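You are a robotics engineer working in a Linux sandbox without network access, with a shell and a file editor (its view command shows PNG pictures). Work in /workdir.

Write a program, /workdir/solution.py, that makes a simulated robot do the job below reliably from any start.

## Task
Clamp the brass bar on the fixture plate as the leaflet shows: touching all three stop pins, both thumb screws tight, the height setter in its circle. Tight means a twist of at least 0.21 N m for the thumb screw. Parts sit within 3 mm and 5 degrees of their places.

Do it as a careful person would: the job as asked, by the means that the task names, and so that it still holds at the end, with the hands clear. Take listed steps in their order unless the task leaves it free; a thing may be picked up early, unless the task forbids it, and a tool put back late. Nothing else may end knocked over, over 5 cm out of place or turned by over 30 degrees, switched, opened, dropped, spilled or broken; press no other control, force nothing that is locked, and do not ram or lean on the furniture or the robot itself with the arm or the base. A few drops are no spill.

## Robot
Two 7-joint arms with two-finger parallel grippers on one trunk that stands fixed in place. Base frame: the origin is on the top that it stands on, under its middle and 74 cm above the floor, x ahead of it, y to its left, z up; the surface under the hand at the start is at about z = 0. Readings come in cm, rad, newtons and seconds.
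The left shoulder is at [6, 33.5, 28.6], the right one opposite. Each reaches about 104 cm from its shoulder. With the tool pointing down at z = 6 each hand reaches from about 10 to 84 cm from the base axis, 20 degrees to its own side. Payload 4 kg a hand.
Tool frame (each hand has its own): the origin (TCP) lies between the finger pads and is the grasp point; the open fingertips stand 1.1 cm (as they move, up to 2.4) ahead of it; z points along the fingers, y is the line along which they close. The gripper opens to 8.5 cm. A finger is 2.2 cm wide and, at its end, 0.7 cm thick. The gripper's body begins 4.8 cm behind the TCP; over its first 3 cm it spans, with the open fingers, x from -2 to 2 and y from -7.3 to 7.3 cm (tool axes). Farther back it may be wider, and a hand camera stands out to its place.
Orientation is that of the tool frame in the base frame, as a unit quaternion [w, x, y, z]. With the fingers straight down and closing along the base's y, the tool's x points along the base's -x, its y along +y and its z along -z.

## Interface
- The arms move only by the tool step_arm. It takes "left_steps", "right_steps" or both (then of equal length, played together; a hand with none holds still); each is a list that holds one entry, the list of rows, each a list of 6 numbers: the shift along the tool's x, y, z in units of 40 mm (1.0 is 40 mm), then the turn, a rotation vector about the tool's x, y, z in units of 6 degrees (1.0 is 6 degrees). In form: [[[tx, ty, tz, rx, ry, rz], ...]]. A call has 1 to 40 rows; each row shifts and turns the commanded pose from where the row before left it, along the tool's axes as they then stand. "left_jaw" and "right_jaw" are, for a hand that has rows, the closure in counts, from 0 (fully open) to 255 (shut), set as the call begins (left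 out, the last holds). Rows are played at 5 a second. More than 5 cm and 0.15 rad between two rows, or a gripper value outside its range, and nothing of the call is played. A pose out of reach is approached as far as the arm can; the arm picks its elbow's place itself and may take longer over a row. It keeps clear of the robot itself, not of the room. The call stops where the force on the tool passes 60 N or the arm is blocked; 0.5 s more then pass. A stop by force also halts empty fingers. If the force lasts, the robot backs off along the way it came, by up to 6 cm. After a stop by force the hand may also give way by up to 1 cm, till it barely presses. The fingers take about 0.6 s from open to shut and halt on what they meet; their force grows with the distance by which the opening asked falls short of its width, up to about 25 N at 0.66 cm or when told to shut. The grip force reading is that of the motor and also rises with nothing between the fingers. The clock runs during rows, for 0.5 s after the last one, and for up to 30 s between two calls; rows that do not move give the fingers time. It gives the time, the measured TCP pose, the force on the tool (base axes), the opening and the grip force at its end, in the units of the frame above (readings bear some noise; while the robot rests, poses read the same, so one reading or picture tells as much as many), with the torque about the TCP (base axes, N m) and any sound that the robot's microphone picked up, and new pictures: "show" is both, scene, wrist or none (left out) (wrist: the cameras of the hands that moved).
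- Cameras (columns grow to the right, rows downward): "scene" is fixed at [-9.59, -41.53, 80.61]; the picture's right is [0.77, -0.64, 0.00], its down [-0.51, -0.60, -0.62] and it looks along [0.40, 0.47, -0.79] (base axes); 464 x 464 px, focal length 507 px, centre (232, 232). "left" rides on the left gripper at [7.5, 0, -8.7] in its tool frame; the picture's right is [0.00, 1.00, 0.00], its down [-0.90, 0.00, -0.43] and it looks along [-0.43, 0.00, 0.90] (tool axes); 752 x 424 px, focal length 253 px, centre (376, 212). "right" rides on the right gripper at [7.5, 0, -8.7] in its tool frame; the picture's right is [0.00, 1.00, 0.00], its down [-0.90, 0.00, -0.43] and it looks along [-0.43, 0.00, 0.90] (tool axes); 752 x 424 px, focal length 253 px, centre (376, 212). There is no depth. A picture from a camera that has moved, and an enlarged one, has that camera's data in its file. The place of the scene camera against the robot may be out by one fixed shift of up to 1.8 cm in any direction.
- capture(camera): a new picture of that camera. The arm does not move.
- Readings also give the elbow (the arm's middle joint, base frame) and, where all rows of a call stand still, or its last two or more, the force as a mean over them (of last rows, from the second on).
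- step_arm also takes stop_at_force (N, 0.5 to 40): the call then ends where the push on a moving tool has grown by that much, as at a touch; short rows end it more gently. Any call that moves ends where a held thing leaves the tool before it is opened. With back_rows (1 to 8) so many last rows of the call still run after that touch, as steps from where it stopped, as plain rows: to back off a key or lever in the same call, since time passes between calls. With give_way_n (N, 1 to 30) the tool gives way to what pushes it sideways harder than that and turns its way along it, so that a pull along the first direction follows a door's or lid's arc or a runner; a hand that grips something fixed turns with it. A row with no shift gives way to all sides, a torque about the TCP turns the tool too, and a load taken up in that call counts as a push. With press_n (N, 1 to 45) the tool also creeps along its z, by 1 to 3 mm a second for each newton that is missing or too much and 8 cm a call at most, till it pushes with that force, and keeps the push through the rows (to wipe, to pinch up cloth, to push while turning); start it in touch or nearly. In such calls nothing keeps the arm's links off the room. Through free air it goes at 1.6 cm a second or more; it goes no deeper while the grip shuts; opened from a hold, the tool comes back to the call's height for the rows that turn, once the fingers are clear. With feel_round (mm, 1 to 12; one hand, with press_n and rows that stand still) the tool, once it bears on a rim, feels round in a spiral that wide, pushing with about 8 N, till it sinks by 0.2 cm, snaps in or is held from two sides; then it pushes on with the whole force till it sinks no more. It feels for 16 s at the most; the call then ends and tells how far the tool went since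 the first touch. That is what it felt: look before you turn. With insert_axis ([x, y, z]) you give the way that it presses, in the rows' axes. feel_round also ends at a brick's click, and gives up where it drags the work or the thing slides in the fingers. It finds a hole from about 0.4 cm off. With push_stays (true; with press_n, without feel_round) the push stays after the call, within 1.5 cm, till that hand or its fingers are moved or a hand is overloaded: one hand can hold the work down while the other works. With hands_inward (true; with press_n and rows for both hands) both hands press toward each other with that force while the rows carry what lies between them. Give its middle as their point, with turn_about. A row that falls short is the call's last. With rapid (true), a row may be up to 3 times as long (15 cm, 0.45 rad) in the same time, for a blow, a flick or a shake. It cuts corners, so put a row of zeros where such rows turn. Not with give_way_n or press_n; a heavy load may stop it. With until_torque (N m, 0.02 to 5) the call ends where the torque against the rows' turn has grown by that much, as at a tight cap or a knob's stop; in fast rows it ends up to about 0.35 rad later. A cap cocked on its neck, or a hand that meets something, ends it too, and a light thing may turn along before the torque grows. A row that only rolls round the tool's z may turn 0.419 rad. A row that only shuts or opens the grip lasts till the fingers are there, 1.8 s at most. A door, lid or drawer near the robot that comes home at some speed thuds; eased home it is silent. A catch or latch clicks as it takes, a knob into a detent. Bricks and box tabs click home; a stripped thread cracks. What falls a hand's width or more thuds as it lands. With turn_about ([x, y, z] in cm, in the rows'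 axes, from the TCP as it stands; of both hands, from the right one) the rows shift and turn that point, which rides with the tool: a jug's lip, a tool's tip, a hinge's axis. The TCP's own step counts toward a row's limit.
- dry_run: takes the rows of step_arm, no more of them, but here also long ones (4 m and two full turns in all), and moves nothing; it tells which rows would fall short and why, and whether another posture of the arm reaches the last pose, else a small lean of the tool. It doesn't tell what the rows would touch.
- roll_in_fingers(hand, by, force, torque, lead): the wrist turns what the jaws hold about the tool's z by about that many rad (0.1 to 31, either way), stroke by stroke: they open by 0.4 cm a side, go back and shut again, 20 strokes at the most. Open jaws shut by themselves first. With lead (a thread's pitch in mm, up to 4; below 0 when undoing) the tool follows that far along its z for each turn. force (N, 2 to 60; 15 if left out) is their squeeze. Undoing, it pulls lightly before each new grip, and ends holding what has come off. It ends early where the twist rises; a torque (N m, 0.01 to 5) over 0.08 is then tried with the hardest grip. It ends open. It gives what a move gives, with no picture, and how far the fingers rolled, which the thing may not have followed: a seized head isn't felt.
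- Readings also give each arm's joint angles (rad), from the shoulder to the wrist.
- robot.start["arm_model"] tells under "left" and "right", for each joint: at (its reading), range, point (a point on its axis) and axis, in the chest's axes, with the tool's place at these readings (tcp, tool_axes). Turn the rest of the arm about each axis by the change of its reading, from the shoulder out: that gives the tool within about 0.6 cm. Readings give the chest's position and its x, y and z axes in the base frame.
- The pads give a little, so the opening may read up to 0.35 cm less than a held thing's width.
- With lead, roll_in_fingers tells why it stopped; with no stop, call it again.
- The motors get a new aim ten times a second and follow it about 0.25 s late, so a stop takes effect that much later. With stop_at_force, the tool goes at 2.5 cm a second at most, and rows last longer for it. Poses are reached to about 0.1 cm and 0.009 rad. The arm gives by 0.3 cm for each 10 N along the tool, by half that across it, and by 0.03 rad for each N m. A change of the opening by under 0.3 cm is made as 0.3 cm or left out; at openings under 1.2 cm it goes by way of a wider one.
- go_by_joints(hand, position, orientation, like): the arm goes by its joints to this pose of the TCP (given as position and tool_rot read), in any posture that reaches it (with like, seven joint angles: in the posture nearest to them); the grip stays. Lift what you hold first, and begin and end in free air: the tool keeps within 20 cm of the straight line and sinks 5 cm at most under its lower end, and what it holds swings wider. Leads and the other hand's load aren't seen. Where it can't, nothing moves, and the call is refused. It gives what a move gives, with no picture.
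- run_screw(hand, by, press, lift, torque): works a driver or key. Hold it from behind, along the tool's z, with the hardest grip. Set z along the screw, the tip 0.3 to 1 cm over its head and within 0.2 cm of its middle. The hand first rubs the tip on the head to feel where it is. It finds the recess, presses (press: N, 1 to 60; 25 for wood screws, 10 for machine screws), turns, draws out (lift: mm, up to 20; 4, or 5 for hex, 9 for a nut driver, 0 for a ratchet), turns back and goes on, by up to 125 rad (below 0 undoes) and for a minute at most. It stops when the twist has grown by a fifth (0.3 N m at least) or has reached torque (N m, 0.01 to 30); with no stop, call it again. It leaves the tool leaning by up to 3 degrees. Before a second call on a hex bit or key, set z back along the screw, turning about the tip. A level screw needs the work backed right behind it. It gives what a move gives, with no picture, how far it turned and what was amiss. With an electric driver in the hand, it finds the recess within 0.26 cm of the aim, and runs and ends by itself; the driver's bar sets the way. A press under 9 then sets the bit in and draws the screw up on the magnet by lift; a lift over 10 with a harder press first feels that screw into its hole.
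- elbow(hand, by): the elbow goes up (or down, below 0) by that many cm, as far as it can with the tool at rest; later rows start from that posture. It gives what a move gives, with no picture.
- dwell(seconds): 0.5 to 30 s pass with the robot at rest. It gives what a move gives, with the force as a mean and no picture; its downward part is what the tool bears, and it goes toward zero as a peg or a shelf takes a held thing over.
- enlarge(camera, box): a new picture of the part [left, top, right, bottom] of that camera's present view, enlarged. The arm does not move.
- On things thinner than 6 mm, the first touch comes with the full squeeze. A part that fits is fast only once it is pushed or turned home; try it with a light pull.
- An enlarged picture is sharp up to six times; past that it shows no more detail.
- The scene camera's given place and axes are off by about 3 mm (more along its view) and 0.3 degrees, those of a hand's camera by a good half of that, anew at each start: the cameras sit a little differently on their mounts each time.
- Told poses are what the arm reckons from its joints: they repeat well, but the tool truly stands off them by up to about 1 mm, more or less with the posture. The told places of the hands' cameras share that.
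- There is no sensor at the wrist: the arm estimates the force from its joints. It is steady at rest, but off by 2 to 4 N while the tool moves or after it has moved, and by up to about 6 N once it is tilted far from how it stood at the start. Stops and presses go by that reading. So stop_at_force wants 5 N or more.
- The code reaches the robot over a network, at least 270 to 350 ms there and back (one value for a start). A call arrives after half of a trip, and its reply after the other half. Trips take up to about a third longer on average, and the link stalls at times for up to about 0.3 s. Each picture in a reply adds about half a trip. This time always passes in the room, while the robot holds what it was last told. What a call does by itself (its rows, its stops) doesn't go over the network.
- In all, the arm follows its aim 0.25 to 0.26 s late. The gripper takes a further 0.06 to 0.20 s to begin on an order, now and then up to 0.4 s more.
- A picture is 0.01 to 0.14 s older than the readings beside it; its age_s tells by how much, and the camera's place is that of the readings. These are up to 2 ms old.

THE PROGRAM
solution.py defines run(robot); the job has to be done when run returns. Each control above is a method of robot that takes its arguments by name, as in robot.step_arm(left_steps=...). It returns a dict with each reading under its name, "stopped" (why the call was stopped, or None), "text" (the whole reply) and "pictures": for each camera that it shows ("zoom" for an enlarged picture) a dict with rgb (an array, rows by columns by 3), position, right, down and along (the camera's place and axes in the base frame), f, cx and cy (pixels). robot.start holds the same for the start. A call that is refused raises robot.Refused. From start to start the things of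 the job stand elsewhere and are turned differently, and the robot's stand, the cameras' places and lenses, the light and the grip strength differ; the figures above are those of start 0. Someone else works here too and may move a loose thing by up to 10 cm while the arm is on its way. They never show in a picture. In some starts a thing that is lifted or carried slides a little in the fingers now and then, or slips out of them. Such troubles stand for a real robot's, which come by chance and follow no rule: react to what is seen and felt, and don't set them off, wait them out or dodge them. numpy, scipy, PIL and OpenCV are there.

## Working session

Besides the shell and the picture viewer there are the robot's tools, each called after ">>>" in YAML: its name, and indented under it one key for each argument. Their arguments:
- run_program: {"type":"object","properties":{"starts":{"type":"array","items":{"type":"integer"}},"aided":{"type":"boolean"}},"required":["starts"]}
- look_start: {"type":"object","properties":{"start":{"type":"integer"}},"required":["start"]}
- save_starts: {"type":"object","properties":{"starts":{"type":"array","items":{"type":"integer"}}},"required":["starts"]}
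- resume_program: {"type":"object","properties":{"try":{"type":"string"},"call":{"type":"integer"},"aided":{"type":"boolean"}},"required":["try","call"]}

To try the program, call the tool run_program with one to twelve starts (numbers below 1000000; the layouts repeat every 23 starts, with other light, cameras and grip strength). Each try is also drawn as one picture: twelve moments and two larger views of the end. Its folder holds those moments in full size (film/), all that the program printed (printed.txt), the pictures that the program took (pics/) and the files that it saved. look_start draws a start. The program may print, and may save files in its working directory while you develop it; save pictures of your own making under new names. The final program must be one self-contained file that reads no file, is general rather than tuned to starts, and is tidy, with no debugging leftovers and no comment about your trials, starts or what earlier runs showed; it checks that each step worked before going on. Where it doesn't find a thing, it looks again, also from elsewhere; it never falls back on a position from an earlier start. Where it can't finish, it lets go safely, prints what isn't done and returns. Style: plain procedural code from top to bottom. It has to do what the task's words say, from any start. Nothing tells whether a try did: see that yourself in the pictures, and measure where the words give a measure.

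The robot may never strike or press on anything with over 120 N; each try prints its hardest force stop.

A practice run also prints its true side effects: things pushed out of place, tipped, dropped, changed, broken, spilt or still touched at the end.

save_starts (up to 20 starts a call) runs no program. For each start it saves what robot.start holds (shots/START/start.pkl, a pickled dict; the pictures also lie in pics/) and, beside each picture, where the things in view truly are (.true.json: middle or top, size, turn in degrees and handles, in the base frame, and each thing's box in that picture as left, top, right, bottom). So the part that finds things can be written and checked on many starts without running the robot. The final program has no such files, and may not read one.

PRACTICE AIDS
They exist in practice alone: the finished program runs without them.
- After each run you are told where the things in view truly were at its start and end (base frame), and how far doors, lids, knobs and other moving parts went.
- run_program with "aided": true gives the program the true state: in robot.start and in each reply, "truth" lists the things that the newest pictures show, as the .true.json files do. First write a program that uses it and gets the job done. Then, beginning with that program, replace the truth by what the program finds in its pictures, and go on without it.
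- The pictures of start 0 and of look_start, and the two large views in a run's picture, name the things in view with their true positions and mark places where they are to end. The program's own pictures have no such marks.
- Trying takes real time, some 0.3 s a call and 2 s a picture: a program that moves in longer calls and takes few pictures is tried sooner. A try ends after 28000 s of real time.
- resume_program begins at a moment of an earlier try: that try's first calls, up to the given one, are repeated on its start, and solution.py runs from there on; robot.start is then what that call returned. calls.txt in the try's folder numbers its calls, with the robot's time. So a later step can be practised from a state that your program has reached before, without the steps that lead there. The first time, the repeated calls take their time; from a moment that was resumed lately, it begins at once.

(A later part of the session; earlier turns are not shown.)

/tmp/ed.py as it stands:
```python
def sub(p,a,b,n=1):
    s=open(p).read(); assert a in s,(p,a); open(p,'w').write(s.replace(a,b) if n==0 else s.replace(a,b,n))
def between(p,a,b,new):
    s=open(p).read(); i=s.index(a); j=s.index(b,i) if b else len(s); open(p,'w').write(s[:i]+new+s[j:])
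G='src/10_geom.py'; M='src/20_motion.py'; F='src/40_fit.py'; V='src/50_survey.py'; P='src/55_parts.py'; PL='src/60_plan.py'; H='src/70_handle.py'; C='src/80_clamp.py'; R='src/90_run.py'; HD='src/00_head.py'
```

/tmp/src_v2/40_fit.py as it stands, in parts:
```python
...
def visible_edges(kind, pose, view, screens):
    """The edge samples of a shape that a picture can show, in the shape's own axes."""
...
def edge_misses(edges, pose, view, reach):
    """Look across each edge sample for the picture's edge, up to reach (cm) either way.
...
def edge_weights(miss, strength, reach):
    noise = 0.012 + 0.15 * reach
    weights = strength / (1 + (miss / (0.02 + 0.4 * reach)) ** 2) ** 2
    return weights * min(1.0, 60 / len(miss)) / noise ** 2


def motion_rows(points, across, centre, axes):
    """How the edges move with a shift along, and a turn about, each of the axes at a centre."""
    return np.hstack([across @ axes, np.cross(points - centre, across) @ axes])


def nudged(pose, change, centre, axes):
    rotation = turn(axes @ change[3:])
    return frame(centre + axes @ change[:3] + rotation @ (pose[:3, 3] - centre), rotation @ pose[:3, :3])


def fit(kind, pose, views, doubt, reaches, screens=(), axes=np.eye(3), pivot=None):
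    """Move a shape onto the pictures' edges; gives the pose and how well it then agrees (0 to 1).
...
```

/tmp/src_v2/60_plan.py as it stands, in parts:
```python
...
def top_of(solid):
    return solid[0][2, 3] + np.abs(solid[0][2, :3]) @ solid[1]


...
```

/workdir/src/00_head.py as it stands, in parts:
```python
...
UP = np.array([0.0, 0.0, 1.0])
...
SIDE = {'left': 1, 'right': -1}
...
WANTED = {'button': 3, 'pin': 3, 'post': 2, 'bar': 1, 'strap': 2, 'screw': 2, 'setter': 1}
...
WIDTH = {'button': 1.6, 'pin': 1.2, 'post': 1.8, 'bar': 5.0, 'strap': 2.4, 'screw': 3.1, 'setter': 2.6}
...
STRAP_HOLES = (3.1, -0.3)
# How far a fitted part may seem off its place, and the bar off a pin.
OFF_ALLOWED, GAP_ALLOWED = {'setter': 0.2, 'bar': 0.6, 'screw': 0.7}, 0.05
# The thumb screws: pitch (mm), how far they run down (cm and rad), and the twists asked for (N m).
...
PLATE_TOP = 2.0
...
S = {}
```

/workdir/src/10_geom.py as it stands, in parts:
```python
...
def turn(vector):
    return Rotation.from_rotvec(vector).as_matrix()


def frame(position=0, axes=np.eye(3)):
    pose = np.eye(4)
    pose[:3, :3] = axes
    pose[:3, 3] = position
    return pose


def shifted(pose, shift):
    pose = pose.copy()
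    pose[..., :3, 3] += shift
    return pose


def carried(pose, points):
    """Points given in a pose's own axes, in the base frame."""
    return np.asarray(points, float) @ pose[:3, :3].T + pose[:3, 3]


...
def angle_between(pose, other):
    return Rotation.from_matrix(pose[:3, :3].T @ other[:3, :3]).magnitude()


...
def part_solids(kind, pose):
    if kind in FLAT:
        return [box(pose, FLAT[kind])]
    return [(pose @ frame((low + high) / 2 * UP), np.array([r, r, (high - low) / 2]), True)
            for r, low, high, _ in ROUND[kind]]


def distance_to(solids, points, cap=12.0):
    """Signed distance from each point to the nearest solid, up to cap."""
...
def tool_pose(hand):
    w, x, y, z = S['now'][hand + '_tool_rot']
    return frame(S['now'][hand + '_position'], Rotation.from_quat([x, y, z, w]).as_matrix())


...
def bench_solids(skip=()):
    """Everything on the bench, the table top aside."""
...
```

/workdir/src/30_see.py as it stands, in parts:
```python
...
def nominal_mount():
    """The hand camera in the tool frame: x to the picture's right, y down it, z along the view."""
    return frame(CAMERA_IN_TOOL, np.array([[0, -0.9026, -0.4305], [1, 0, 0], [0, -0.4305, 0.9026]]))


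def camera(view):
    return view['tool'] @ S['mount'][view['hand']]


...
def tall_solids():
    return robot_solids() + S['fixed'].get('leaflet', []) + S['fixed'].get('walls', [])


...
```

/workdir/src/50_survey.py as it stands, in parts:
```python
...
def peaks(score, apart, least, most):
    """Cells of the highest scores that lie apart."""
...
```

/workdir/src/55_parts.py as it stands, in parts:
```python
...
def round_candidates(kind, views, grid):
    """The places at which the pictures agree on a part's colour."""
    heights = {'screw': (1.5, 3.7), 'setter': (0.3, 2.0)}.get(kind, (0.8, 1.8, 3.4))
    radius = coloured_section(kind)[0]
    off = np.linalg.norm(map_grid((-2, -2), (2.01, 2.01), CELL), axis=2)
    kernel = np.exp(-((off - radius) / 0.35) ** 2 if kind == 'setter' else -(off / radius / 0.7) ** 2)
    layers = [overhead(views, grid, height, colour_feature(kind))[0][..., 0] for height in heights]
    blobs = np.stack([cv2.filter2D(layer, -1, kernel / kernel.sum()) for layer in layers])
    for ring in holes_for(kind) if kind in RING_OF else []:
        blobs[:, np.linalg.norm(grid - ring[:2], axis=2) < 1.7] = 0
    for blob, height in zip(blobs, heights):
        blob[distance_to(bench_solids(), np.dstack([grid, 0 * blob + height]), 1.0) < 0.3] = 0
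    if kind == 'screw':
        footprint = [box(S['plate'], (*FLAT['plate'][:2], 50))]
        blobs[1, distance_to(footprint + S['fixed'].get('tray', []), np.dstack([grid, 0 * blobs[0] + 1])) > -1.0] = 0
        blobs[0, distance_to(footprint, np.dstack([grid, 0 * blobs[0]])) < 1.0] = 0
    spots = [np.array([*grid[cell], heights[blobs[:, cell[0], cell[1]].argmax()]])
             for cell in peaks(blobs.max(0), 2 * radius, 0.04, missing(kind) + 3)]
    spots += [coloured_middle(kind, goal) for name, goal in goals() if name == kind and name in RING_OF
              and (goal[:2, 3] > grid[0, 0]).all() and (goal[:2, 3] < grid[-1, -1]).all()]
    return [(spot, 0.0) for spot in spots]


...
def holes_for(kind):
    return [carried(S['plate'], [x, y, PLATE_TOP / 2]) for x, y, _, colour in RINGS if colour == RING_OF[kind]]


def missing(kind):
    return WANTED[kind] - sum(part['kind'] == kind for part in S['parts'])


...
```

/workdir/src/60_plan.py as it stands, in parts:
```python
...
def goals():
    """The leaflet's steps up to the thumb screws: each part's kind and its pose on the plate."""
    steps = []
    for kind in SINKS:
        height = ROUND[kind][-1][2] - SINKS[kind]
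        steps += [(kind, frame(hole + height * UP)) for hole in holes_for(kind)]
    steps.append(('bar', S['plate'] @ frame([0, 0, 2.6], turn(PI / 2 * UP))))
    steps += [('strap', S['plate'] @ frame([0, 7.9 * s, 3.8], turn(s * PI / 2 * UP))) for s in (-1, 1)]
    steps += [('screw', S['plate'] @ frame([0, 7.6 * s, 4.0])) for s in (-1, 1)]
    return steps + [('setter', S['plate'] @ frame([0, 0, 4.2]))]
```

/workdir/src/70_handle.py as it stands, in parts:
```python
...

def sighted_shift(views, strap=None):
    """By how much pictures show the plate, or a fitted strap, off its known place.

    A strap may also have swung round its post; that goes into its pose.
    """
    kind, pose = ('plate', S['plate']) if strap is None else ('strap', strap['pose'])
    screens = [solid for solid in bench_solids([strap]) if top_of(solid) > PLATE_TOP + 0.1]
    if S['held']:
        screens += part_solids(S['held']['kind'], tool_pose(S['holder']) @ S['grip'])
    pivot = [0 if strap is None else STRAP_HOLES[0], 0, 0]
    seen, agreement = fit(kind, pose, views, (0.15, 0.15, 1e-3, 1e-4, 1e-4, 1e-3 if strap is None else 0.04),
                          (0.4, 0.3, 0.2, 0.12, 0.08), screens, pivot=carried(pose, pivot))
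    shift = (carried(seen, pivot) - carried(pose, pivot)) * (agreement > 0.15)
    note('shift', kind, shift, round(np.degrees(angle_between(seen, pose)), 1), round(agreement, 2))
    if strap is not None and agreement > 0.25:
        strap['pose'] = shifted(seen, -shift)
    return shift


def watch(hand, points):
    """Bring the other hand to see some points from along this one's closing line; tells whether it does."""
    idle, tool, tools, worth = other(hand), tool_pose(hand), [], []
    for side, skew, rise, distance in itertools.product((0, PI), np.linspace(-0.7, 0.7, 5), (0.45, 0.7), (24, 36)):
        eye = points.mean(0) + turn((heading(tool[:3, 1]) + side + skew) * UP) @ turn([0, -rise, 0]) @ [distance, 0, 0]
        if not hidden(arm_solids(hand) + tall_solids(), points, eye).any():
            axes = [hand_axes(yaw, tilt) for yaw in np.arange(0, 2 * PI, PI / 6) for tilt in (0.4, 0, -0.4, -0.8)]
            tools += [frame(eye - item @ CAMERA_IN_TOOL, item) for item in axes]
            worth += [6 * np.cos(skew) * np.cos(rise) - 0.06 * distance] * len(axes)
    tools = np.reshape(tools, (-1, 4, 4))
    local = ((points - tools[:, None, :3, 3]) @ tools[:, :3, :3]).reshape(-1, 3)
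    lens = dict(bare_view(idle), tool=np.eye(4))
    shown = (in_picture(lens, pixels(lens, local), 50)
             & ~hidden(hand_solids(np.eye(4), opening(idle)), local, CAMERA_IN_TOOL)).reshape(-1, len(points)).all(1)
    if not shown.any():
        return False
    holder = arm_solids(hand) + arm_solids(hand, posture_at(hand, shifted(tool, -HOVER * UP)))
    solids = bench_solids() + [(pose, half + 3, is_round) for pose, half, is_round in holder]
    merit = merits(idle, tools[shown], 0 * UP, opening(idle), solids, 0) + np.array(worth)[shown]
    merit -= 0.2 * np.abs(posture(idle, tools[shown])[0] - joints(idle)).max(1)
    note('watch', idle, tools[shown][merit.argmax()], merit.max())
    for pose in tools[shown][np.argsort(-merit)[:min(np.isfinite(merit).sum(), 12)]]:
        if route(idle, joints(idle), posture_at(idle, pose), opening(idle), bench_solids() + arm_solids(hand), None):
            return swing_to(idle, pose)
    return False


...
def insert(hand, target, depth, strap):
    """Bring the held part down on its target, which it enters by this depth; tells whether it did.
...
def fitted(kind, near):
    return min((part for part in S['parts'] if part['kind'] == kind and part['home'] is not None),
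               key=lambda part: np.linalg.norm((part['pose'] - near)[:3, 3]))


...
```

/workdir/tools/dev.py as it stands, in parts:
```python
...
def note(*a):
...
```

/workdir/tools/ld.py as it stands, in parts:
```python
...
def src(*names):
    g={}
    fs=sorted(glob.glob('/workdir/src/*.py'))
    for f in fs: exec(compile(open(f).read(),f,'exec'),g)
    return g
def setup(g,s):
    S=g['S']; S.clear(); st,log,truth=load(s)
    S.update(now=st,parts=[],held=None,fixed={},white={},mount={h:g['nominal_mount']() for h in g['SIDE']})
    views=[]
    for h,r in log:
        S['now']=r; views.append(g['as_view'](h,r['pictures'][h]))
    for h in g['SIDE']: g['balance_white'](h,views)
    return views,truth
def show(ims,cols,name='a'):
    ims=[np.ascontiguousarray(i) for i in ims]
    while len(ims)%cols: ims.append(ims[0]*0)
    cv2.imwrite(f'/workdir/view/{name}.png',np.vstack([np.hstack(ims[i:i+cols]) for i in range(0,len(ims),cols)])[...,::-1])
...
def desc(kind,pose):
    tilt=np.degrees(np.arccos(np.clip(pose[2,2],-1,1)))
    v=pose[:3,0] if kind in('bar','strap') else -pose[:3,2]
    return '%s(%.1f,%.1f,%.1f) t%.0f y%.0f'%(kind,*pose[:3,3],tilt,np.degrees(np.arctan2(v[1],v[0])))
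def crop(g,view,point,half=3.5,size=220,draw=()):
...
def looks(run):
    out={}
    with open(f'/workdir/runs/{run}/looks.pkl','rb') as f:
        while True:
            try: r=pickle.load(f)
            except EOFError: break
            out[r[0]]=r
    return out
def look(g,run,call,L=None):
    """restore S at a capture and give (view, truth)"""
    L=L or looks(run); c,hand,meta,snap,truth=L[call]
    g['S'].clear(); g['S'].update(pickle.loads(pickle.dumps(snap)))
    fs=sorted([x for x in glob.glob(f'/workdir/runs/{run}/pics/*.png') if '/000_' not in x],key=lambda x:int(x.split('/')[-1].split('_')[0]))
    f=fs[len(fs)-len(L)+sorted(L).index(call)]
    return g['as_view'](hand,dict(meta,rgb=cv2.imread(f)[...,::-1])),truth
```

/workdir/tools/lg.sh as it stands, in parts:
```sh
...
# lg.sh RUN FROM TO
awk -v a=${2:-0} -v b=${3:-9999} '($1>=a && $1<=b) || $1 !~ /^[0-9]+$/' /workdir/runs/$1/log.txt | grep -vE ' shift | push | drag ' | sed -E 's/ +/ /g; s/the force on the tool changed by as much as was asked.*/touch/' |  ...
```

View /workdir/view/a.png

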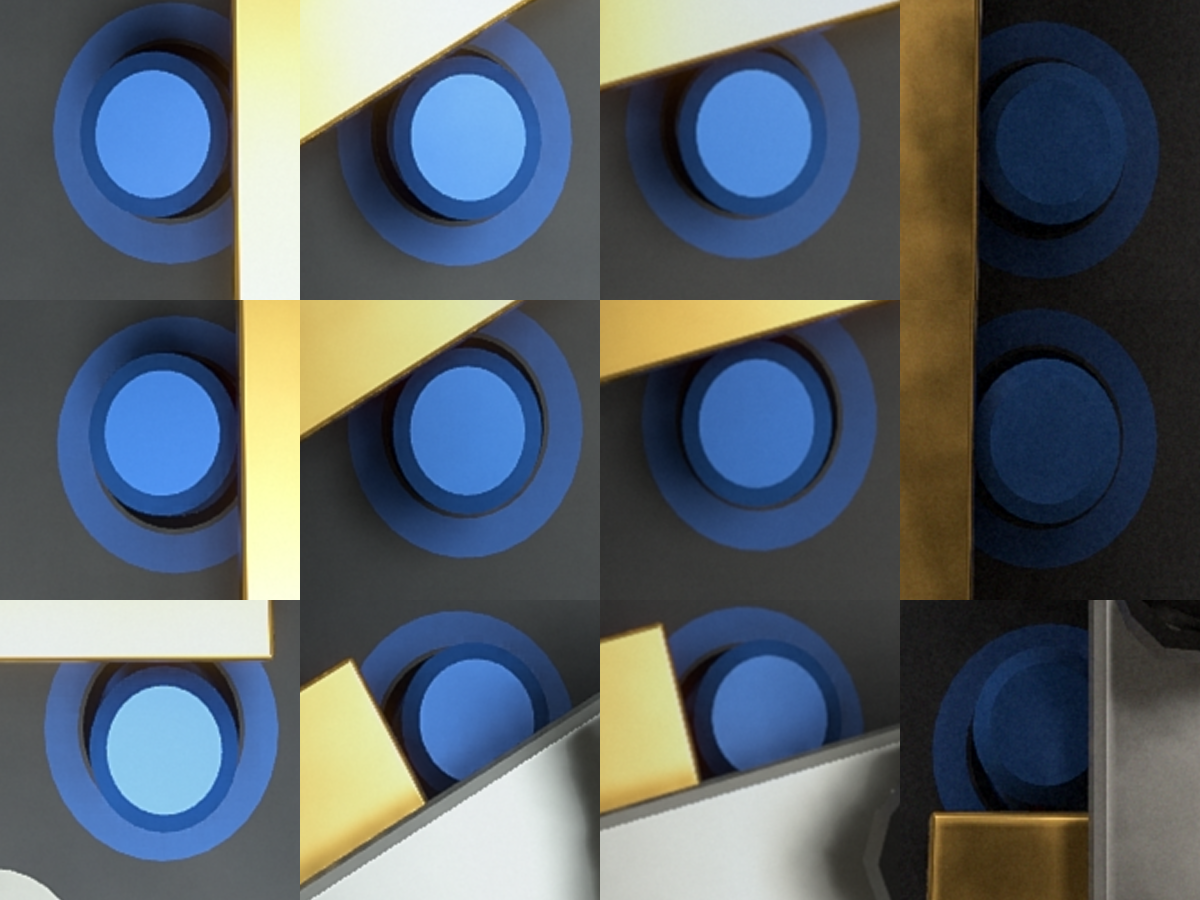

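```bash
cd /workdir; cp -r src /tmp/src_v3; cat > /tmp/e1.py <<'E'
exec(open('/tmp/ed.py').read())
between(H,'def sighted_shift','def watch','''def sighted_shift(views, strap=None):
    """By how much a hand's pictures show the plate, or a fitted strap, off its known place.

    If they do not show it, that hand's last shift holds. A strap may also have swung round its post;
    that goes into its pose.
    """
    kind, pose = ('plate', S['plate']) if strap is None else ('strap', strap['pose'])
    hand, pivot = views[0]['hand'], [0 if strap is None else STRAP_HOLES[0], 0, 0]
    screens = [solid for solid in bench_solids([strap]) if top_of(solid) > PLATE_TOP + 0.1]
    if S['held']:
        screens += part_solids(S['held']['kind'], tool_pose(S['holder']) @ S['grip'])
    doubt = (0.15, 0.15, 1e-3, 1e-4, 1e-4, 1e-3 if strap is None else 0.04)
    starts = [shifted(pose, [x, y, 0]) for x in (0, -0.2, 0.2) for y in (0, -0.2, 0.2)]
    seen, agreement = max((fit(kind, start, views, doubt, (0.3, 0.2, 0.15, 0.1, 0.08), screens,
                               pivot=carried(start, pivot)) for start in starts), key=lambda item: item[1])
    if agreement > 0.2:
        S['shift'][hand] = carried(seen, pivot) - carried(pose, pivot)
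    note('shift', kind, S['shift'][hand], round(np.degrees(angle_between(seen, pose)), 1), round(agreement, 2))
    if strap is not None and agreement > 0.25:
        strap['pose'] = shifted(seen, -S['shift'][hand])
    return S['shift'][hand]


''')
sub(R,"white={},\n","white={},\n             shift={hand: 0 * UP for hand in SIDE},\n")
sub(P,"""             for cell in peaks(blobs.max(0), 2 * radius, 0.04, missing(kind) + 3)]""","""             for blob in (blobs if kind == 'screw' else [blobs.max(0)])
             for cell in peaks(blob, 2 * radius, 0.04, missing(kind) + 3)]""")
E
python3 /tmp/e1.py
cat > /tmp/u5.py <<'E'
import sys; sys.path.insert(0,'tools')
from ld import *
import itertools,time,re
g=src(); last=[]; g['note']=lambda *a:last.append(a); globals().update(g)
for run in sys.argv[1:]:
    L=looks(run); cs=sorted(L); lines=open(f'runs/{run}/log.txt').read().split('\n'); n=0
    for i,line in enumerate(lines):
        if ' shift plate' not in line: continue
        c=int(line.split()[0]); gaps=' gaps ' in lines[i+1]; calls=[x for x in cs if x<=c][-3 if gaps else -1:]
        views=[look(g,run,x,L)[0] for x in calls]; S['shift']={h:0*UP for h in SIDE}
        old=[float(x) for x in re.findall(r'-?\d+\.\d+',line.split('plate')[1])]
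        if ' seated ' in lines[i+1]:
            k=lines[i+1].split()[3]; 
            if sum(p['kind']==k and p['home'] is not None for p in S['parts'])<WANTED[k]: 
                p=min([p for p in S['parts'] if p['kind']==k and p['home'] is None],key=lambda p:-p.get('moves',0))
        s=sighted_shift(views); n+=1
        if np.linalg.norm(s[:2]-old[:2])>0.07: print(run[-2:],c,lines[i+1].split()[2:4],old[:2],old[4],'->',np.round(s[:2],2),last[-1][-1])
    print(run,n,flush=True)
E
time python3 /tmp/u5.py 027_start{48,49,50,51,53,54,55,56,57,58,59,61}
```

```text
48 240 ['aim', 'strap'] [0.0, 0.0] 0.0 -> [0.12 0.12] 0.51
48 263 ['seated', 'strap'] [-0.09, -0.01] 0.43 -> [0. 0.] 0.19
027_start48 55
49 255 ['aim', 'strap'] [-0.0, -0.0] 0.0 -> [-0.16 -0.11] 0.61
027_start49 54
50 257 ['seated', 'strap'] [-0.04, -0.06] 0.46 -> [0. 0.] 0.13
50 270 ['aim', 'strap'] [0.0, 0.0] 0.0 -> [-0.09 -0.09] 0.59
027_start50 56
51 289 ['aim', 'strap'] [-0.0, 0.0] 0.0 -> [-0.02  0.15] 0.53
51 291 ['aim', 'strap'] [0.0, 0.0] 0.0 -> [ 0.16 -0.22] 0.27
027_start51 56
53 288 ['aim', 'strap'] [0.0, 0.0] 0.0 -> [ 0.12 -0.09] 0.49
53 307 ['aim', 'strap'] [-0.0, -0.0] 0.0 -> [-0.07 -0.13] 0.79
53 349 ['seated', 'screw'] [0.0, 0.0] 0.0 -> [0.01 0.18] 0.37
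027_start53 56
027_start54 55
55 318 ['aim', 'strap'] [-0.0, 0.0] 0.0 -> [-0.06 -0.26] 0.28
55 320 ['aim', 'strap'] [0.0, 0.0] 0.0 -> [ 0.08 -0.12] 0.28
55 326 ['seated', 'strap'] [-0.0, 0.08] 0.58 -> [0. 0.] 0.2
027_start55 48
56 333 ['aim', 'strap'] [-0.05, -0.02] 0.62 -> [-0.01 -0.12] 0.66
56 341 ['seated', 'strap'] [-0.05, -0.07] 0.4 -> [0. 0.] 0.13
56 351 ['aim', 'strap'] [0.05, -0.06] 0.26 -> [ 0.16 -0.22] 0.52
56 353 ['aim', 'strap'] [0.05, 0.04] 0.28 -> [ 0.21 -0.25] 0.35
56 359 ['seated', 'strap'] [0.09, -0.08] 0.28 -> [0. 0.] 0.19
56 362 ['seated', 'strap'] [0.1, -0.14] 0.32 -> [ 0.13 -0.32] 0.48
56 363 ['seated', 'strap'] [0.11, 0.02] 0.28 -> [ 0.15 -0.25] 0.51
56 461 ['seated', 'screw'] [0.01, -0.14] 0.3 -> [ 0.14 -0.35] 0.45
56 466 ['seated', 'screw'] [0.2, -0.09] 0.33 -> [ 0.27 -0.09] 0.43
56 510 ['gaps', '[-0.238,'] [-0.02, -0.01] 0.16 -> [ 0.22 -0.24] 0.47
56 564 ['gaps', '[-0.296,'] [-0.02, -0.07] 0.18 -> [ 0.28 -0.13] 0.41
56 618 ['gaps', '[-0.203,'] [0.02, 0.04] 0.15 -> [ 0.22 -0.22] 0.49
56 631 ['aim', 'setter'] [-0.03, 0.15] 0.28 -> [ 0.13 -0.14] 0.62
56 645 ['aim', 'setter'] [-0.01, 0.16] 0.28 -> [ 0.18 -0.15] 0.42
56 647 ['aim', 'setter'] [0.08, 0.04] 0.27 -> [ 0.15 -0.13] 0.55
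027_start56 61
57 292 ['aim', 'strap'] [0.0, 0.0] 0.0 -> [0.18 0.07] 0.32
027_start57 54
58 255 ['aim', 'strap'] [0.0, 0.0] 0.0 -> [ 0.02 -0.16] 0.5
58 261 ['seated', 'strap'] [-0.0, -0.0] 0.0 -> [-0.09 -0.18] 0.24
58 272 ['aim', 'strap'] [0.0, 0.0] 0.0 -> [-0.06  0.14] 0.51
027_start58 55
59 321 ['aim', 'strap'] [-0.0, 0.0] 0.0 -> [-0.14  0.03] 0.65
59 329 ['seated', 'strap'] [-0.0, 0.0] 0.0 -> [-0.13  0.  ] 0.22
59 374 ['aim', 'strap'] [0.0, 0.0] 0.0 -> [-0.21  0.15] 0.43
59 380 ['seated', 'strap'] [-0.28, 0.07] 0.45 -> [0. 0.] 0.2
59 543 ['gaps', '[0.009,'] [-0.11, 0.04] 0.18 -> [-0.16  0.41] 0.6
027_start59 69
027_start61 54
real	0m41.936s
user	0m41.706s
sys	0m0.304s
```

```bash
cd /workdir; cat > /tmp/u6.py <<'E'
import sys; sys.path.insert(0,'tools')
from ld import *
import itertools,time,re
g=src(); last=[]; g['note']=lambda *a:last.append(a); globals().update(g)
for run in sys.argv[1:]:
    L=looks(run); cs=sorted(L); lines=open(f'runs/{run}/log.txt').read().split('\n'); out=[]
    for i,line in enumerate(lines):
        if ' shift plate' not in line or not re.search('aim (strap|setter|bar)',lines[i+1]): continue
        c=int(line.split()[0]); views=[look(g,run,c,L)[0]]; S['shift']={h:0*UP for h in SIDE}
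        screens = [solid for solid in bench_solids() if top_of(solid) > PLATE_TOP + 0.1]+part_solids(S['held']['kind'], tool_pose(S['holder']) @ S['grip'])
        n=len(visible_edges('plate',S['plate'],views[0],screens)[0])
        s=sighted_shift(views)
        out.append('%s n%d (%.2f %.2f) %.2f'%(lines[i+1].split()[3][:3],n,*s[:2],last[-1][-1]))
    print(run[-2:],' | '.join(out[:8]),flush=True)
E
time python3 /tmp/u6.py 027_start{48,49,50,51,53,55,56,57,58,59}
```

```text
48 bar n58 (0.03 0.14) 0.59 | bar n50 (0.02 0.15) 0.57 | str n16 (0.07 0.15) 0.57 | str n11 (0.12 0.12) 0.51 | str n22 (-0.05 0.10) 0.56 | str n13 (-0.03 0.10) 0.70 | set n14 (0.06 -0.02) 0.73 | set n14 (0.05 -0.07) 0.74
49 bar n93 (-0.10 -0.12) 0.61 | bar n79 (-0.09 -0.15) 0.60 | str n16 (-0.16 -0.11) 0.61 | str n9 (0.00 0.00) 0.00 | str n33 (0.15 0.15) 0.48 | str n9 (0.00 0.00) 0.00 | set n14 (-0.08 0.10) 0.76 | set n14 (-0.09 0.08) 0.75
50 bar n93 (0.02 -0.11) 0.62 | bar n74 (-0.01 -0.14) 0.59 | str n39 (-0.03 -0.01) 0.68 | str n13 (-0.04 -0.04) 0.78 | str n18 (-0.10 -0.06) 0.62 | str n11 (-0.09 -0.09) 0.59 | set n15 (-0.01 -0.02) 0.73 | set n10 (0.00 0.00) 0.00
51 bar n93 (0.02 0.13) 0.62 | bar n77 (0.03 0.12) 0.59 | str n15 (-0.02 0.15) 0.53 | str n9 (0.16 -0.22) 0.27 | str n24 (-0.02 0.15) 0.76 | str n16 (0.02 0.11) 0.76 | set n15 (-0.03 -0.03) 0.72 | set n10 (0.00 0.00) 0.00
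53 bar n54 (-0.07 -0.07) 0.59 | bar n56 (-0.08 -0.05) 0.52 | str n14 (0.12 -0.04) 0.54 | str n9 (0.12 -0.09) 0.49 | str n24 (-0.05 -0.14) 0.78 | str n15 (-0.07 -0.13) 0.79 | set n14 (-0.18 -0.14) 0.49 | set n14 (-0.12 -0.13) 0.62
55 bar n67 (0.05 0.06) 0.60 | bar n37 (0.05 0.08) 0.54 | str n15 (-0.06 -0.26) 0.28 | str n9 (0.08 -0.12) 0.28 | str n22 (-0.08 0.03) 0.68 | str n15 (-0.08 0.02) 0.79
56 bar n93 (0.13 -0.11) 0.57 | bar n78 (0.10 -0.15) 0.59 | str n39 (-0.01 -0.12) 0.66 | str n15 (0.02 -0.11) 0.76 | str n20 (0.16 -0.22) 0.52 | str n12 (0.21 -0.25) 0.35 | set n14 (0.16 -0.13) 0.42 | set n14 (0.13 -0.14) 0.62
57 bar n93 (-0.00 0.19) 0.59 | bar n75 (0.01 0.21) 0.64 | str n15 (0.05 0.15) 0.57 | str n9 (0.18 0.07) 0.32 | str n24 (-0.01 0.08) 0.76 | str n15 (0.00 0.08) 0.77 | set n14 (-0.02 0.02) 0.47 | set n14 (-0.02 -0.00) 0.58
58 bar n57 (-0.04 0.08) 0.57 | bar n49 (0.04 0.08) 0.58 | str n15 (-0.05 -0.15) 0.61 | str n9 (0.02 -0.16) 0.50 | str n20 (-0.03 0.18) 0.56 | str n11 (-0.06 0.14) 0.51 | set n14 (-0.15 -0.02) 0.71 | set n14 (-0.14 -0.05) 0.71
59 bar n93 (-0.07 0.01) 0.63 | bar n79 (-0.10 0.06) 0.60 | str n15 (-0.14 0.03) 0.65 | str n9 (0.00 0.00) 0.00 | str n19 (-0.26 0.12) 0.41 | str n11 (-0.21 0.15) 0.43 | set n15 (-0.24 0.21) 0.44 | set n6 (0.00 0.00) 0.00
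real	0m5.194s
user	0m5.312s
sys	0m0.080s
```

```bash
cd /workdir; cat > /tmp/e2.py <<'E'
exec(open('/tmp/ed.py').read())
sub(H,"""    if agreement > 0.2:
        S['shift']""","""    if agreement > (0.33 if strap is None else 0.2):
        S['shift']""")
sub(PL,"S['plate'] @ frame([0, 0, 4.2])","S['plate'] @ frame([0.05, 0.05, 4.2])")
sub(HD,"'screw': 0.7}, 0.05","'screw': 0.7}, 0.04")
E
python3 /tmp/e2.py
cat > /tmp/u7.py <<'E'
import sys; sys.path.insert(0,'tools')
from ld import *
import itertools,time,re
g=src(); last=[]; g['note']=lambda *a:last.append(a); globals().update(g)
for run in sys.argv[1:]:
    L=looks(run); cs=sorted(L); lines=open(f'runs/{run}/log.txt').read().split('\n'); out=[]
    for i,line in enumerate(lines):
        if ' gaps ' not in line: continue
        c=int(line.split()[0]); calls=[x for x in cs if x<=c][-3:]
        views=[look(g,run,x,L)[0] for x in calls]; S['shift']={h:0*UP for h in SIDE}
        shift=sighted_shift(views); bar=fitted('bar',S['plate']); gaps=[]
        for hole, view in zip(holes_for('pin'), views):
            seen,a = fit('bar', shifted(bar['pose'], shift), [view], (0.2, 0.2, 1e-3, 1e-4, 1e-4, 0.02),(0.3, 0.2, 0.12, 0.08, 0.06), bench_solids([bar]))
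            gaps.append(distance_to(part_solids('bar', seen), (hole + shift + 1.6 * UP)[None])[0] - WIDTH['pin'] / 2)
        out.append('%s %.2f'%(np.round(gaps,2),last[-1][-1]))
    print(run[-2:],' | '.join(out),flush=True)
E
python3 /tmp/u7.py 027_start{48,49,50,51,53,54,55,56,57,58,59,61}; grep -v ' shift ' runs/027_start59/log.txt | awk '$1>300 && $1<470' | sed -E 's/the force on the tool changed by as much as was asked.*/touch/' | grep -vE ' grip True' | cut -c1-200 | head -50
```

```text
48 [-0.05 -0.09 -0.05] 0.57 | [-0.08 -0.   -0.04] 0.61 | [-0.04 -0.01 -0.02] 0.60
49 [-0.07 -0.01 -0.07] 0.56 | [-0.05  0.   -0.02] 0.52 | [-0.04 -0.01 -0.07] 0.61
50 [-0.08 -0.08 -0.04] 0.57 | [-0.05 -0.07 -0.07] 0.72 | [-0.02 -0.05 -0.03] 0.67
51 [-0.05 -0.06 -0.06] 0.51 | [-0.05 -0.04  0.01] 0.52 | [-0.05 -0.02 -0.01] 0.61
53 [-0.05 -0.03 -0.06] 0.54 | [-0.03 -0.07 -0.04] 0.61 | [-0.02 -0.06 -0.03] 0.68
54 [-0.08 -0.05 -0.07] 0.53 | [-0.09 -0.05 -0.05] 0.58 | [-0.08 -0.06  0.02] 0.41
55 [-0.09 -0.08 -0.07] 0.63
56 [-0.09 -0.09 -0.03] 0.61 | [-0.05 -0.04 -0.06] 0.43 | [ 0.   -0.06 -0.04] 0.47 | [-0.02 -0.03  0.  ] 0.57 | [ 0.   -0.04  0.02] 0.41 | [-0.01 -0.01  0.04] 0.48 | [-0.   -0.03  0.01] 0.49
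57 [-0.05 -0.04 -0.1 ] 0.52 | [-0.07 -0.06 -0.09] 0.59 | [-0.08 -0.04 -0.07] 0.72
58 [-0.07 -0.06 -0.05] 0.51 | [ 0.01 -0.05 -0.05] 0.60 | [-0.05  0.   -0.06] 0.61
59 [-0.09 -0.04 -0.07] 0.55 | [-0.09 -0.06 -0.06] 0.60 | [-0.03 -0.04 -0.01] 0.60
61 [-0.08 -0.08 -0.08] 0.61 | [-0.06 -0.06 -0.04] 0.61 | [-0.06 -0.04 -0.05] 0.57
 303  673.1 inspect strap (22.84,-48.18,0.60 t0 y-164) 1 [[(22.66,-48.21,0.60 t0 y-164) 0.53] [(22.66,-48.21,0.60 t0 y-164) 0.48]] TRUE [22.8, -48.2, 0.6] t0 y-164
 303  673.1 move strap right (21.26,-48.60,2.87 t165 y16) (38.97,-6.03,2.87 t165 y45) False False
 310  692.0 lower 0.13 [-0.10 -2.10 5.40] 2.40
 315  699.4 inspect strap (40.00,-5.00,0.60 t0 y-135) 1 [[(40.08,-4.82,0.60 t0 y-135) 0.50] [(40.08,-4.82,0.60 t0 y-135) 0.44]] TRUE [40.1, -4.8, 0.6] t0 y-135
 315  699.4 move strap right (39.65,-5.24,2.67 t180 y45) (26.07,-14.68,6.86 t180 y90) True False
 321  711.8 aim strap 1 [0.00 -0.06 -0.01] [-0.02 0.96 0.07] 0.42 (25.99,-14.05,11.25 t1 y-90) TRUE [26.1, -14.0, 11.3] t0 y-90
 323  715.1 aim strap 1 [-0.00 -0.00 0.00] [0.02 -0.01 0.00] 0.42 (26.07,-14.16,6.40 t1 y-90) TRUE [26.2, -14.0, 6.4] t0 y-90
 326  720.3 lower 0.03 [-0.20 -3.20 5.30] 2.40
 329  723.9 seated strap [-0.04 0.03 -0.00] 0.70 0.48 TRUE [26.1, -13.9, 4.8] t0 y-91
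 329  723.9 step strap
 329  723.9 look again strap 1
 361  815.1 tries strap [[(11.66,-10.36,0.60 t0 y101) 0.43] [(-10.24,-46.49,0.60 t0 y-90) 0.12] [(11.13,-7.61,0.60 t0 y-79) 0.28] [(-10.30,-26.39,0.60 t0 y-91) 0.21] [(-10.37,34.63,0.60 t0 y84) 0.11]]
 366  835.5 inspect strap (11.66,-10.36,0.60 t0 y101) 1 [[(11.31,-10.36,0.60 t0 y101) 0.51] [(11.31,-10.36,0.60 t0 y101) 0.45]] TRUE [11.6, -10.2, 0.6] t0 y101
 366  835.5 move strap left (11.20,-9.77,2.67 t180 y-79) (26.02,2.32,6.86 t180 y-90) True False
 372  847.6 aim strap 1 [-0.02 0.18 0.00] [-0.01 -0.11 -0.40] 0.34 (25.88,1.72,11.26 t0 y91) TRUE [26.0, 1.8, 11.3] t0 y90
 374  851.0 aim strap 1 [0.01 0.07 -0.01] [-0.11 0.30 1.06] 0.45 (25.67,1.83,6.27 t0 y89) TRUE [25.9, 1.9, 6.3] t0 y89
 377  853.6   stopped step_arm stopped in row 8 (left hand): touch
 377  856.5 lower 0.06 [-1.10 -0.10 0.70] 2.40
 380  859.7 seated strap [0.12 -0.03 0.00] 0.80 0.48 TRUE [26.1, 1.9, 4.8] t0 y91
 383  863.0 seated strap [0.01 -0.01 0.00] 1.20 0.49 TRUE [26.1, 1.9, 4.8] t0 y91
 384  863.0 seated strap [0.13 -0.03 0.00] 0.80 0.47 TRUE [26.1, 1.9, 4.8] t0 y91
 384  863.0 step screw
 384  863.0 avoided right (6.74,-22.12,2.87 t140 y139)
 390  877.8 inspect screw (22.63,-25.13,1.55 t90 y124) 2 [[(22.30,-25.32,1.55 t90 y125) 0.15] [(22.30,-25.32,1.55 t90 y125) 0.15]] TRUE [22.5, -25.2, 1.6] t90 y125
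 390  877.8 move screw left (23.67,-27.29,2.72 t180 y-55) (40.00,-5.00,2.72 t180 y-90) False False
 397  898.5 lower -0.01 [0.40 0.60 3.10] 3.00
 405  922.0 inspect screw (40.00,-2.60,1.55 t90 y90) 2 [[(40.18,-2.53,1.55 t90 y89) 0.22] [(40.18,-2.53,1.55 t90 y89) 0.22]] TRUE [39.9, -2.6, 1.5] t90 y180
 405  922.0 move screw left (40.14,-5.91,2.87 t140 y89) (26.72,-12.64,8.37 t130 y60) True False
 411  940.9 watch right (29.67,-30.33,13.47 t157 y0) 8.75
 414  943.9 aim screw 2 [0.09 -0.00 -0.09] [0.72 0.12 -0.84] 0.37 (26.09,-13.71,11.47 t1 y-120) TRUE [26.0, -13.9, 11.5] t0 y75
 417  946.7 aim screw 2 [-0.03 -0.02 0.03] [-0.01 -0.23 -0.03] 0.38 (26.46,-13.69,9.19 t0 y-120) TRUE [26.4, -13.8, 9.3] t1 y75
 420  950.1   stopped step_arm stopped in row 4 (left hand): touch
 420  951.7 lower 1.05 [0.90 0.50 3.00] 3.00
 423  953.0 aim screw 2 [-0.01 0.01 0.02] [0.19 -0.08 -0.20] 0.36 (26.35,-13.77,9.24 t1 y-120) TRUE [26.3, -13.9, 9.3] t1 y75
 426  956.5   stopped step_arm stopped in row 5 (left hand): touch
 426  958.3 lower 0.89 [1.70 0.90 0.40] 3.00
 429  959.7 aim screw 2 [-0.00 0.01 -0.01] [-0.02 -0.16 0.03] 0.37 (26.42,-13.71,9.23 t1 y-120) TRUE [26.3, -13.8, 9.3] t2 y75
 432  962.9   stopped step_arm stopped in row 4 (left hand): touch
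 432  964.5 lower 1.05 [0.10 1.30 2.90] 3.00
 433  964.5   stopped step_arm stopped in row 3 (left hand): it sank and bears again, or is held from two sides; the commanded pose is now th
 433  972.0 feel [-0.48 0.21 -2.32]
 435  974.7 lower -0.02 [5.30 -1.50 -0.50] 3.00
 438  978.4 seated screw [-0.01 0.09 -0.00] 0.00 0.24 TRUE [26.0, -13.6, 5.0] t0 y75
 438  978.4 step screw
 438  978.4 avoided right (6.74,-22.12,2.87 t140 y139)
 438  978.4 avoided right (4.65,-20.34,2.93 t140 y139)
 442  995.7 inspect screw (5.66,-21.20,1.55 t90 y139) 1 [[(5.78,-20.81,1.55 t90 y135) 0.08] [(5.73,-20.86,1.55 t90 y138) 0.10] [(5.78,-20.81,1.55 t90 y135) 0.07]] TRUE [5.6, -21.1, 1.6] t90 y138
 442  995.7 move screw left (7.80,-22.31,3.06 t171 y120) (39.67,-4.90,3.06 t171 y-107) False True
 450 1020.0 lower -0.02 [0.30 0.30 1.80] 3.36
 459 1041.2 inspect screw (40.00,-7.40,1.55 t90 y-90) 2 [[(39.79,-7.29,1.55 t90 y-88) 0.13] [(39.80,-7.30,1.55 t90 y-87) 0.17]] TRUE [40.0, -7.2, 1.5] t90 y3
```

```bash
cd /workdir; awk '$1>=411 && $1<=430' runs/027_start59/log.txt | grep shift; for s in 48 49 50 51 53 54 55 56 57 58 59 61; do echo "$s aims $(grep -c 'aim screw' runs/027_start$s/log.txt) one-view $(grep -c 'aim screw 1' runs/027_start$s/log.txt) feel $(grep -c ' feel ' runs/027_start$s/log.txt)  other aims $(grep ' aim ' runs/027_start$s/log.txt | grep -vc screw)"; done; cat > /tmp/u8.py <<'E'
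import sys; sys.path.insert(0,'tools')
from ld import *
g=src(); last=[]; g['note']=lambda *a:last.append(a); globals().update(g)
ims=[]
for run,cs in (('027_start59',(413,414,416,417)),('027_start56',(391,393,445,446))):
  L=looks(run)
  for c in cs:
    v,t=look(g,run,c,L); S['shift']={h:0*UP for h in SIDE}
    strap=fitted('strap',tool_pose(S['holder'])@S['grip']); s=sighted_shift([v],strap); print(c,v['hand'],np.round(s,2),last[-1][-2:],desc('strap',strap['pose']))
    ims.append(crop(g,v,strap['pose'][:3,3]+UP,5.5,350,[('strap',shifted(strap['pose'],s))]))
show(ims,4)
E
python3 /tmp/u8.py
```

```text
 414  943.9 shift strap [-0.12 -0.01 -0.00] 0.30 0.46
 414  943.9 shift strap [0.31 0.08 0.00] 0.10 0.37
 417  946.7 shift strap [-0.13 0.03 -0.00] 0.20 0.46
 417  946.7 shift strap [0.21 0.10 0.00] 1.40 0.32
 423  953.0 shift strap [-0.13 0.02 -0.00] 1.40 0.45
 423  953.0 shift strap [0.20 0.10 0.00] 1.40 0.31
 429  959.7 shift strap [-0.11 -0.01 -0.00] 2.00 0.46
 429  959.7 shift strap [0.21 0.09 0.00] 1.50 0.31
48 aims 4 one-view 2 feel 0  other aims 24
49 aims 7 one-view 5 feel 2  other aims 24
50 aims 4 one-view 0 feel 0  other aims 24
51 aims 4 one-view 2 feel 0  other aims 25
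53 aims 4 one-view 2 feel 0  other aims 25
54 aims 4 one-view 2 feel 0  other aims 24
55 aims 2 one-view 0 feel 1  other aims 25
56 aims 7 one-view 4 feel 1  other aims 27
57 aims 4 one-view 0 feel 0  other aims 24
58 aims 6 one-view 4 feel 1  other aims 25
59 aims 7 one-view 0 feel 1  other aims 34
61 aims 4 one-view 0 feel 0  other aims 24
413 left [0.32 0.08 0.  ] (np.float64(0.3), 0.37) strap(26.1,-14.1,4.8) t0 y-91
414 right [-0.12 -0.01 -0.  ] (np.float64(0.3), 0.46) strap(26.1,-14.1,4.8) t0 y-91
416 left [0.35 0.1  0.  ] (np.float64(0.1), 0.37) strap(26.1,-14.1,4.8) t0 y-91
417 right [-0.13  0.03 -0.  ] (np.float64(0.2), 0.46) strap(26.1,-14.1,4.8) t0 y-91
391 right [0.06 0.32 0.  ] (np.float64(1.2), 0.38) strap(31.0,1.0,4.8) t0 y-91
393 right [0.03 0.35 0.  ] (np.float64(0.1), 0.36) strap(31.0,1.0,4.8) t0 y-90
445 right [ 0.27 -0.12  0.  ] (np.float64(0.8), 0.46) strap(30.9,16.8,4.8) t0 y90
446 left [-0.02 -0.09  0.  ] (np.float64(0.5), 0.41) strap(30.9,16.8,4.8) t0 y91
```

View /workdir/view/a.png

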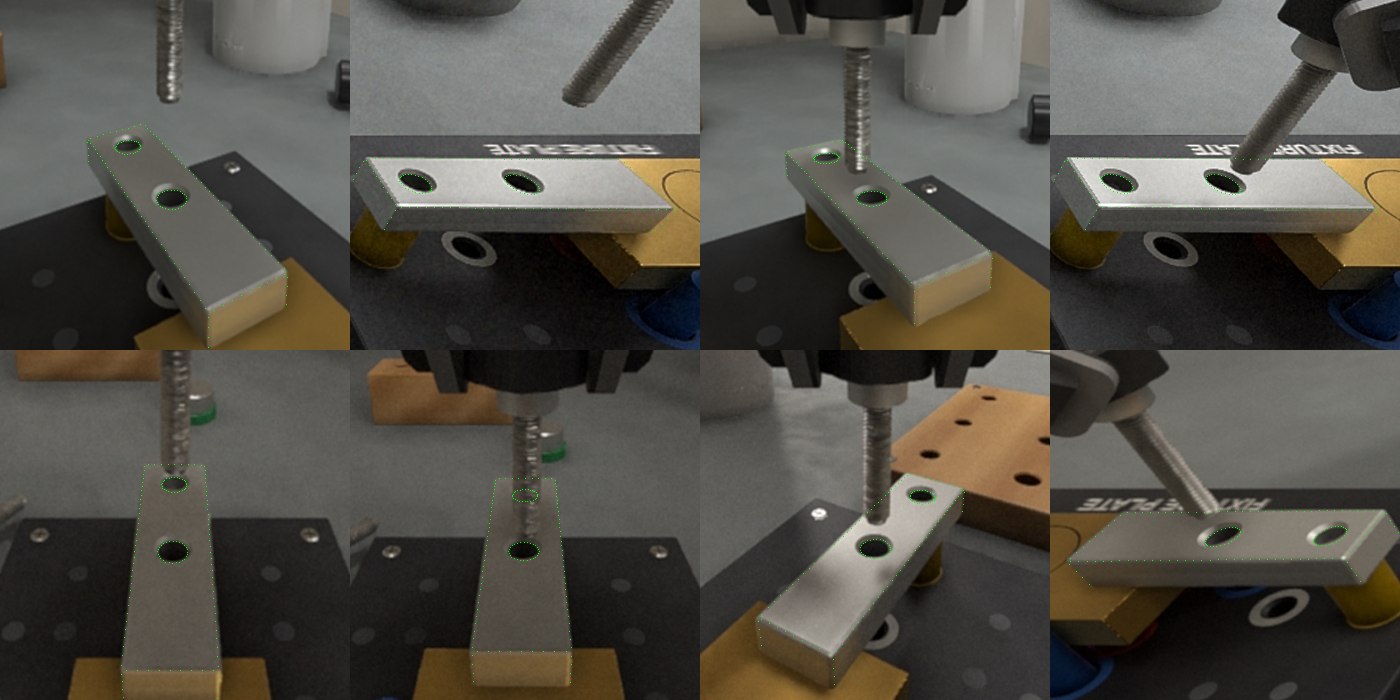

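```bash
cd /workdir; cat > /tmp/u9.py <<'E'
import sys; sys.path.insert(0,'tools')
from ld import *
import re
g=src(); last=[]; g['note']=lambda *a:last.append(a); globals().update(g)
def cal(seen,prior,w0):
    doubt = np.array([1, 1, 1e-3, 1e-4, 1e-4, 0.1] + 2 * prior); moved = np.zeros(18)
    for reach in (0.4, 0.3, 0.2, 0.15, 0.1, 0.1):
        matrix = np.diag(doubt ** -2); pull = -matrix @ moved
        for view, edges in seen:
            if len(edges[0]) < 60: continue
            points, across, miss, strength, _ = edge_misses(edges, S['plate'], view, reach)
            lens, first = camera(view), 6 if view['hand'] == 'left' else 12
            rows = np.zeros((len(miss), 18))
            rows[:, :6] = motion_rows(points, across, S['plate'][:3, 3], np.eye(3))
            rows[:, first:first + 6] = -motion_rows(points, across, lens[:3, 3], lens[:3, :3])
            weights = edge_weights(miss, strength, reach) * w0(view)
            matrix += rows.T @ (rows * weights[:, None]); pull += rows.T @ (weights * miss)
        change = np.linalg.solve(matrix, pull); moved += change
        S['plate'] = nudged(S['plate'], change[:6], S['plate'][:3, 3], np.eye(3))
        for hand, part in (('left', change[6:12]), ('right', change[12:])):
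            S['mount'][hand] = S['mount'][hand] @ frame(part[:3], turn(part[3:]))
def md(h):
    d=np.linalg.inv(nominal_mount())@S['mount'][h]
    return '%s %s'%(np.round(d[:3,3],2),np.round(np.degrees(Rotation.from_matrix(d[:3,:3]).as_rotvec()),2))
for run in sys.argv[1:]:
    L=looks(run); cs=sorted(L); lines=open(f'runs/{run}/log.txt').read().split('\n')
    close=[]
    for i,line in enumerate(lines):
        if ' shift plate' not in line or not re.search('aim (button|pin|post|bar)',lines[i+1]): continue
        c=int(line.split()[0]); v=look(g,run,c,L)[0]
        screens = [solid for solid in bench_solids() if top_of(solid) > PLATE_TOP + 0.1]+part_solids(S['held']['kind'], tool_pose(S['holder']) @ S['grip'])
        close.append((v,visible_edges('plate',S['plate'],v,screens)))
    wide=[look(g,run,c,L)[0] for c in cs if c<=33 and L[c][2]['f']<260]
    look(g,run,close and int(line.split()[0]) if 0 else cs[20],L)
    wide=[(v,visible_edges('plate',S['plate'],v,tall_solids())) for v in wide]
    p0=S['plate'].copy()
    def res():
        r={h:[] for h in SIDE}
        for v,e in close:
            p=S['plate']
            for reach in (.3,.2,.12,.08):
                pts,ac,miss,st,_=edge_misses(e,p,v,reach); w=edge_weights(miss,st,reach); A=ac[:,:2]
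                p=shifted(p,[*np.linalg.solve(A.T@(A*w[:,None])+np.eye(2)*4,A.T@(w*miss)),0])
            r[v['hand']].append(np.linalg.norm((p-S['plate'])[:3,3]))
        return ' '.join('%s %d %.2f/%.2f'%(h[0],len(x),np.median(x or [0]),max(x or [0])) for h,x in r.items())
    print(run,len(wide),len(close)); print('  survey',np.round(p0[:2,3],2),'L',md('left'),'R',md('right'),res())
    S['mount']={h:nominal_mount() for h in SIDE}
    cal(wide+close,[.15]*3+[.003]*3,lambda v:0.1*min(v['f']/500,1)**2)
    print('  both  ',np.round(S['plate'][:2,3],2),'L',md('left'),'R',md('right'),res())
E
python3 /tmp/u9.py 027_start{48,49,51,56,58,59,61}
```

```text
027_start48 14 18
  survey [30.93 -1.03] L [ 0.09 -0.01 -0.07] [-0.01  0.09 -0.03] R [-0.1  -0.12 -0.08] [ 0.09 -0.06 -0.01] l 2 0.22/0.25 r 16 0.10/0.17
  both   [30.96 -1.01] L [ 0.17 -0.05  0.03] [-0.01  0.09 -0.04] R [-0.15 -0.21 -0.12] [ 0.03 -0.01  0.06] l 2 0.13/0.13 r 16 0.02/0.05
027_start49 14 18
  survey [30.96  8.91] L [ 0.08  0.06 -0.06] [-0.05  0.1   0.02] R [ 0.05 -0.05 -0.04] [0.04 0.06 0.01] l 8 0.20/0.24 r 10 0.19/0.23
  both   [30.93  9.  ] L [ 0.2   0.01 -0.02] [-0.09  0.02  0.06] R [ 0.09 -0.14 -0.11] [0.03 0.09 0.05] l 8 0.02/0.06 r 10 0.03/0.14
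027_start51 14 19
  survey [31.    8.93] L [-0.04 -0.05  0.06] [ 0.06 -0.04 -0.01] R [-0.03  0.01 -0.06] [-0.02 -0.08  0.12] l 6 0.16/0.18 r 13 0.18/0.24
  both   [30.98  9.06] L [-0.09 -0.21  0.09] [-0.06 -0.01 -0.07] R [-0.11  0.03 -0.18] [-0.06  0.    0.11] l 6 0.04/0.07 r 13 0.02/0.04
027_start56 14 19
  survey [30.93  9.11] L [-0.05 -0.01  0.08] [ 0.02 -0.06  0.01] R [-0.02  0.01  0.16] [-0.01  0.04 -0.01] l 4 0.16/0.17 r 15 0.10/0.20
  both   [30.98  8.98] L [-0.12 -0.05  0.06] [-0.04  0.03  0.02] R [0.   0.08 0.45] [-0.05 -0.08  0.03] l 4 0.02/0.05 r 15 0.02/0.03
027_start58 14 19
  survey [31.09  8.99] L [0.   0.01 0.  ] [0.   0.03 0.01] R [ 0.05 -0.06  0.  ] [ 0.04  0.05 -0.03] l 6 0.14/0.16 r 13 0.10/0.15
  both   [31.05  8.99] L [-0.01 -0.04  0.14] [ 0.12 -0.03 -0.03] R [ 0.1  -0.16 -0.06] [-0.01  0.03 -0.18] l 6 0.02/0.03 r 13 0.03/0.10
027_start59 14 18
  survey [26.04 -6.18] L [-0.04 -0.03  0.02] [ 0.03 -0.08  0.03] R [ 0.02 -0.06 -0.12] [0.05 0.07 0.09] l 2 0.14/0.18 r 16 0.14/0.23
  both   [25.99 -6.04] L [-0.21  0.05  0.  ] [ 0.07 -0.13 -0.01] R [ 0.08 -0.09 -0.3 ] [ 0.09 -0.    0.16] l 2 0.04/0.07 r 16 0.02/0.04
027_start61 14 18
  survey [ 31.01 -11.  ] L [-0.09 -0.01 -0.03] [ 0.02 -0.11 -0.03] R [ 0.06  0.   -0.03] [-0.    0.07 -0.06] l 6 0.13/0.17 r 12 0.03/0.06
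  both   [ 31.01 -11.  ] L [-0.06 -0.18 -0.02] [-0.06 -0.11 -0.02] R [ 0.09  0.02 -0.05] [ 0.03  0.03 -0.08] l 6 0.08/0.15 r 12 0.01/0.05
```

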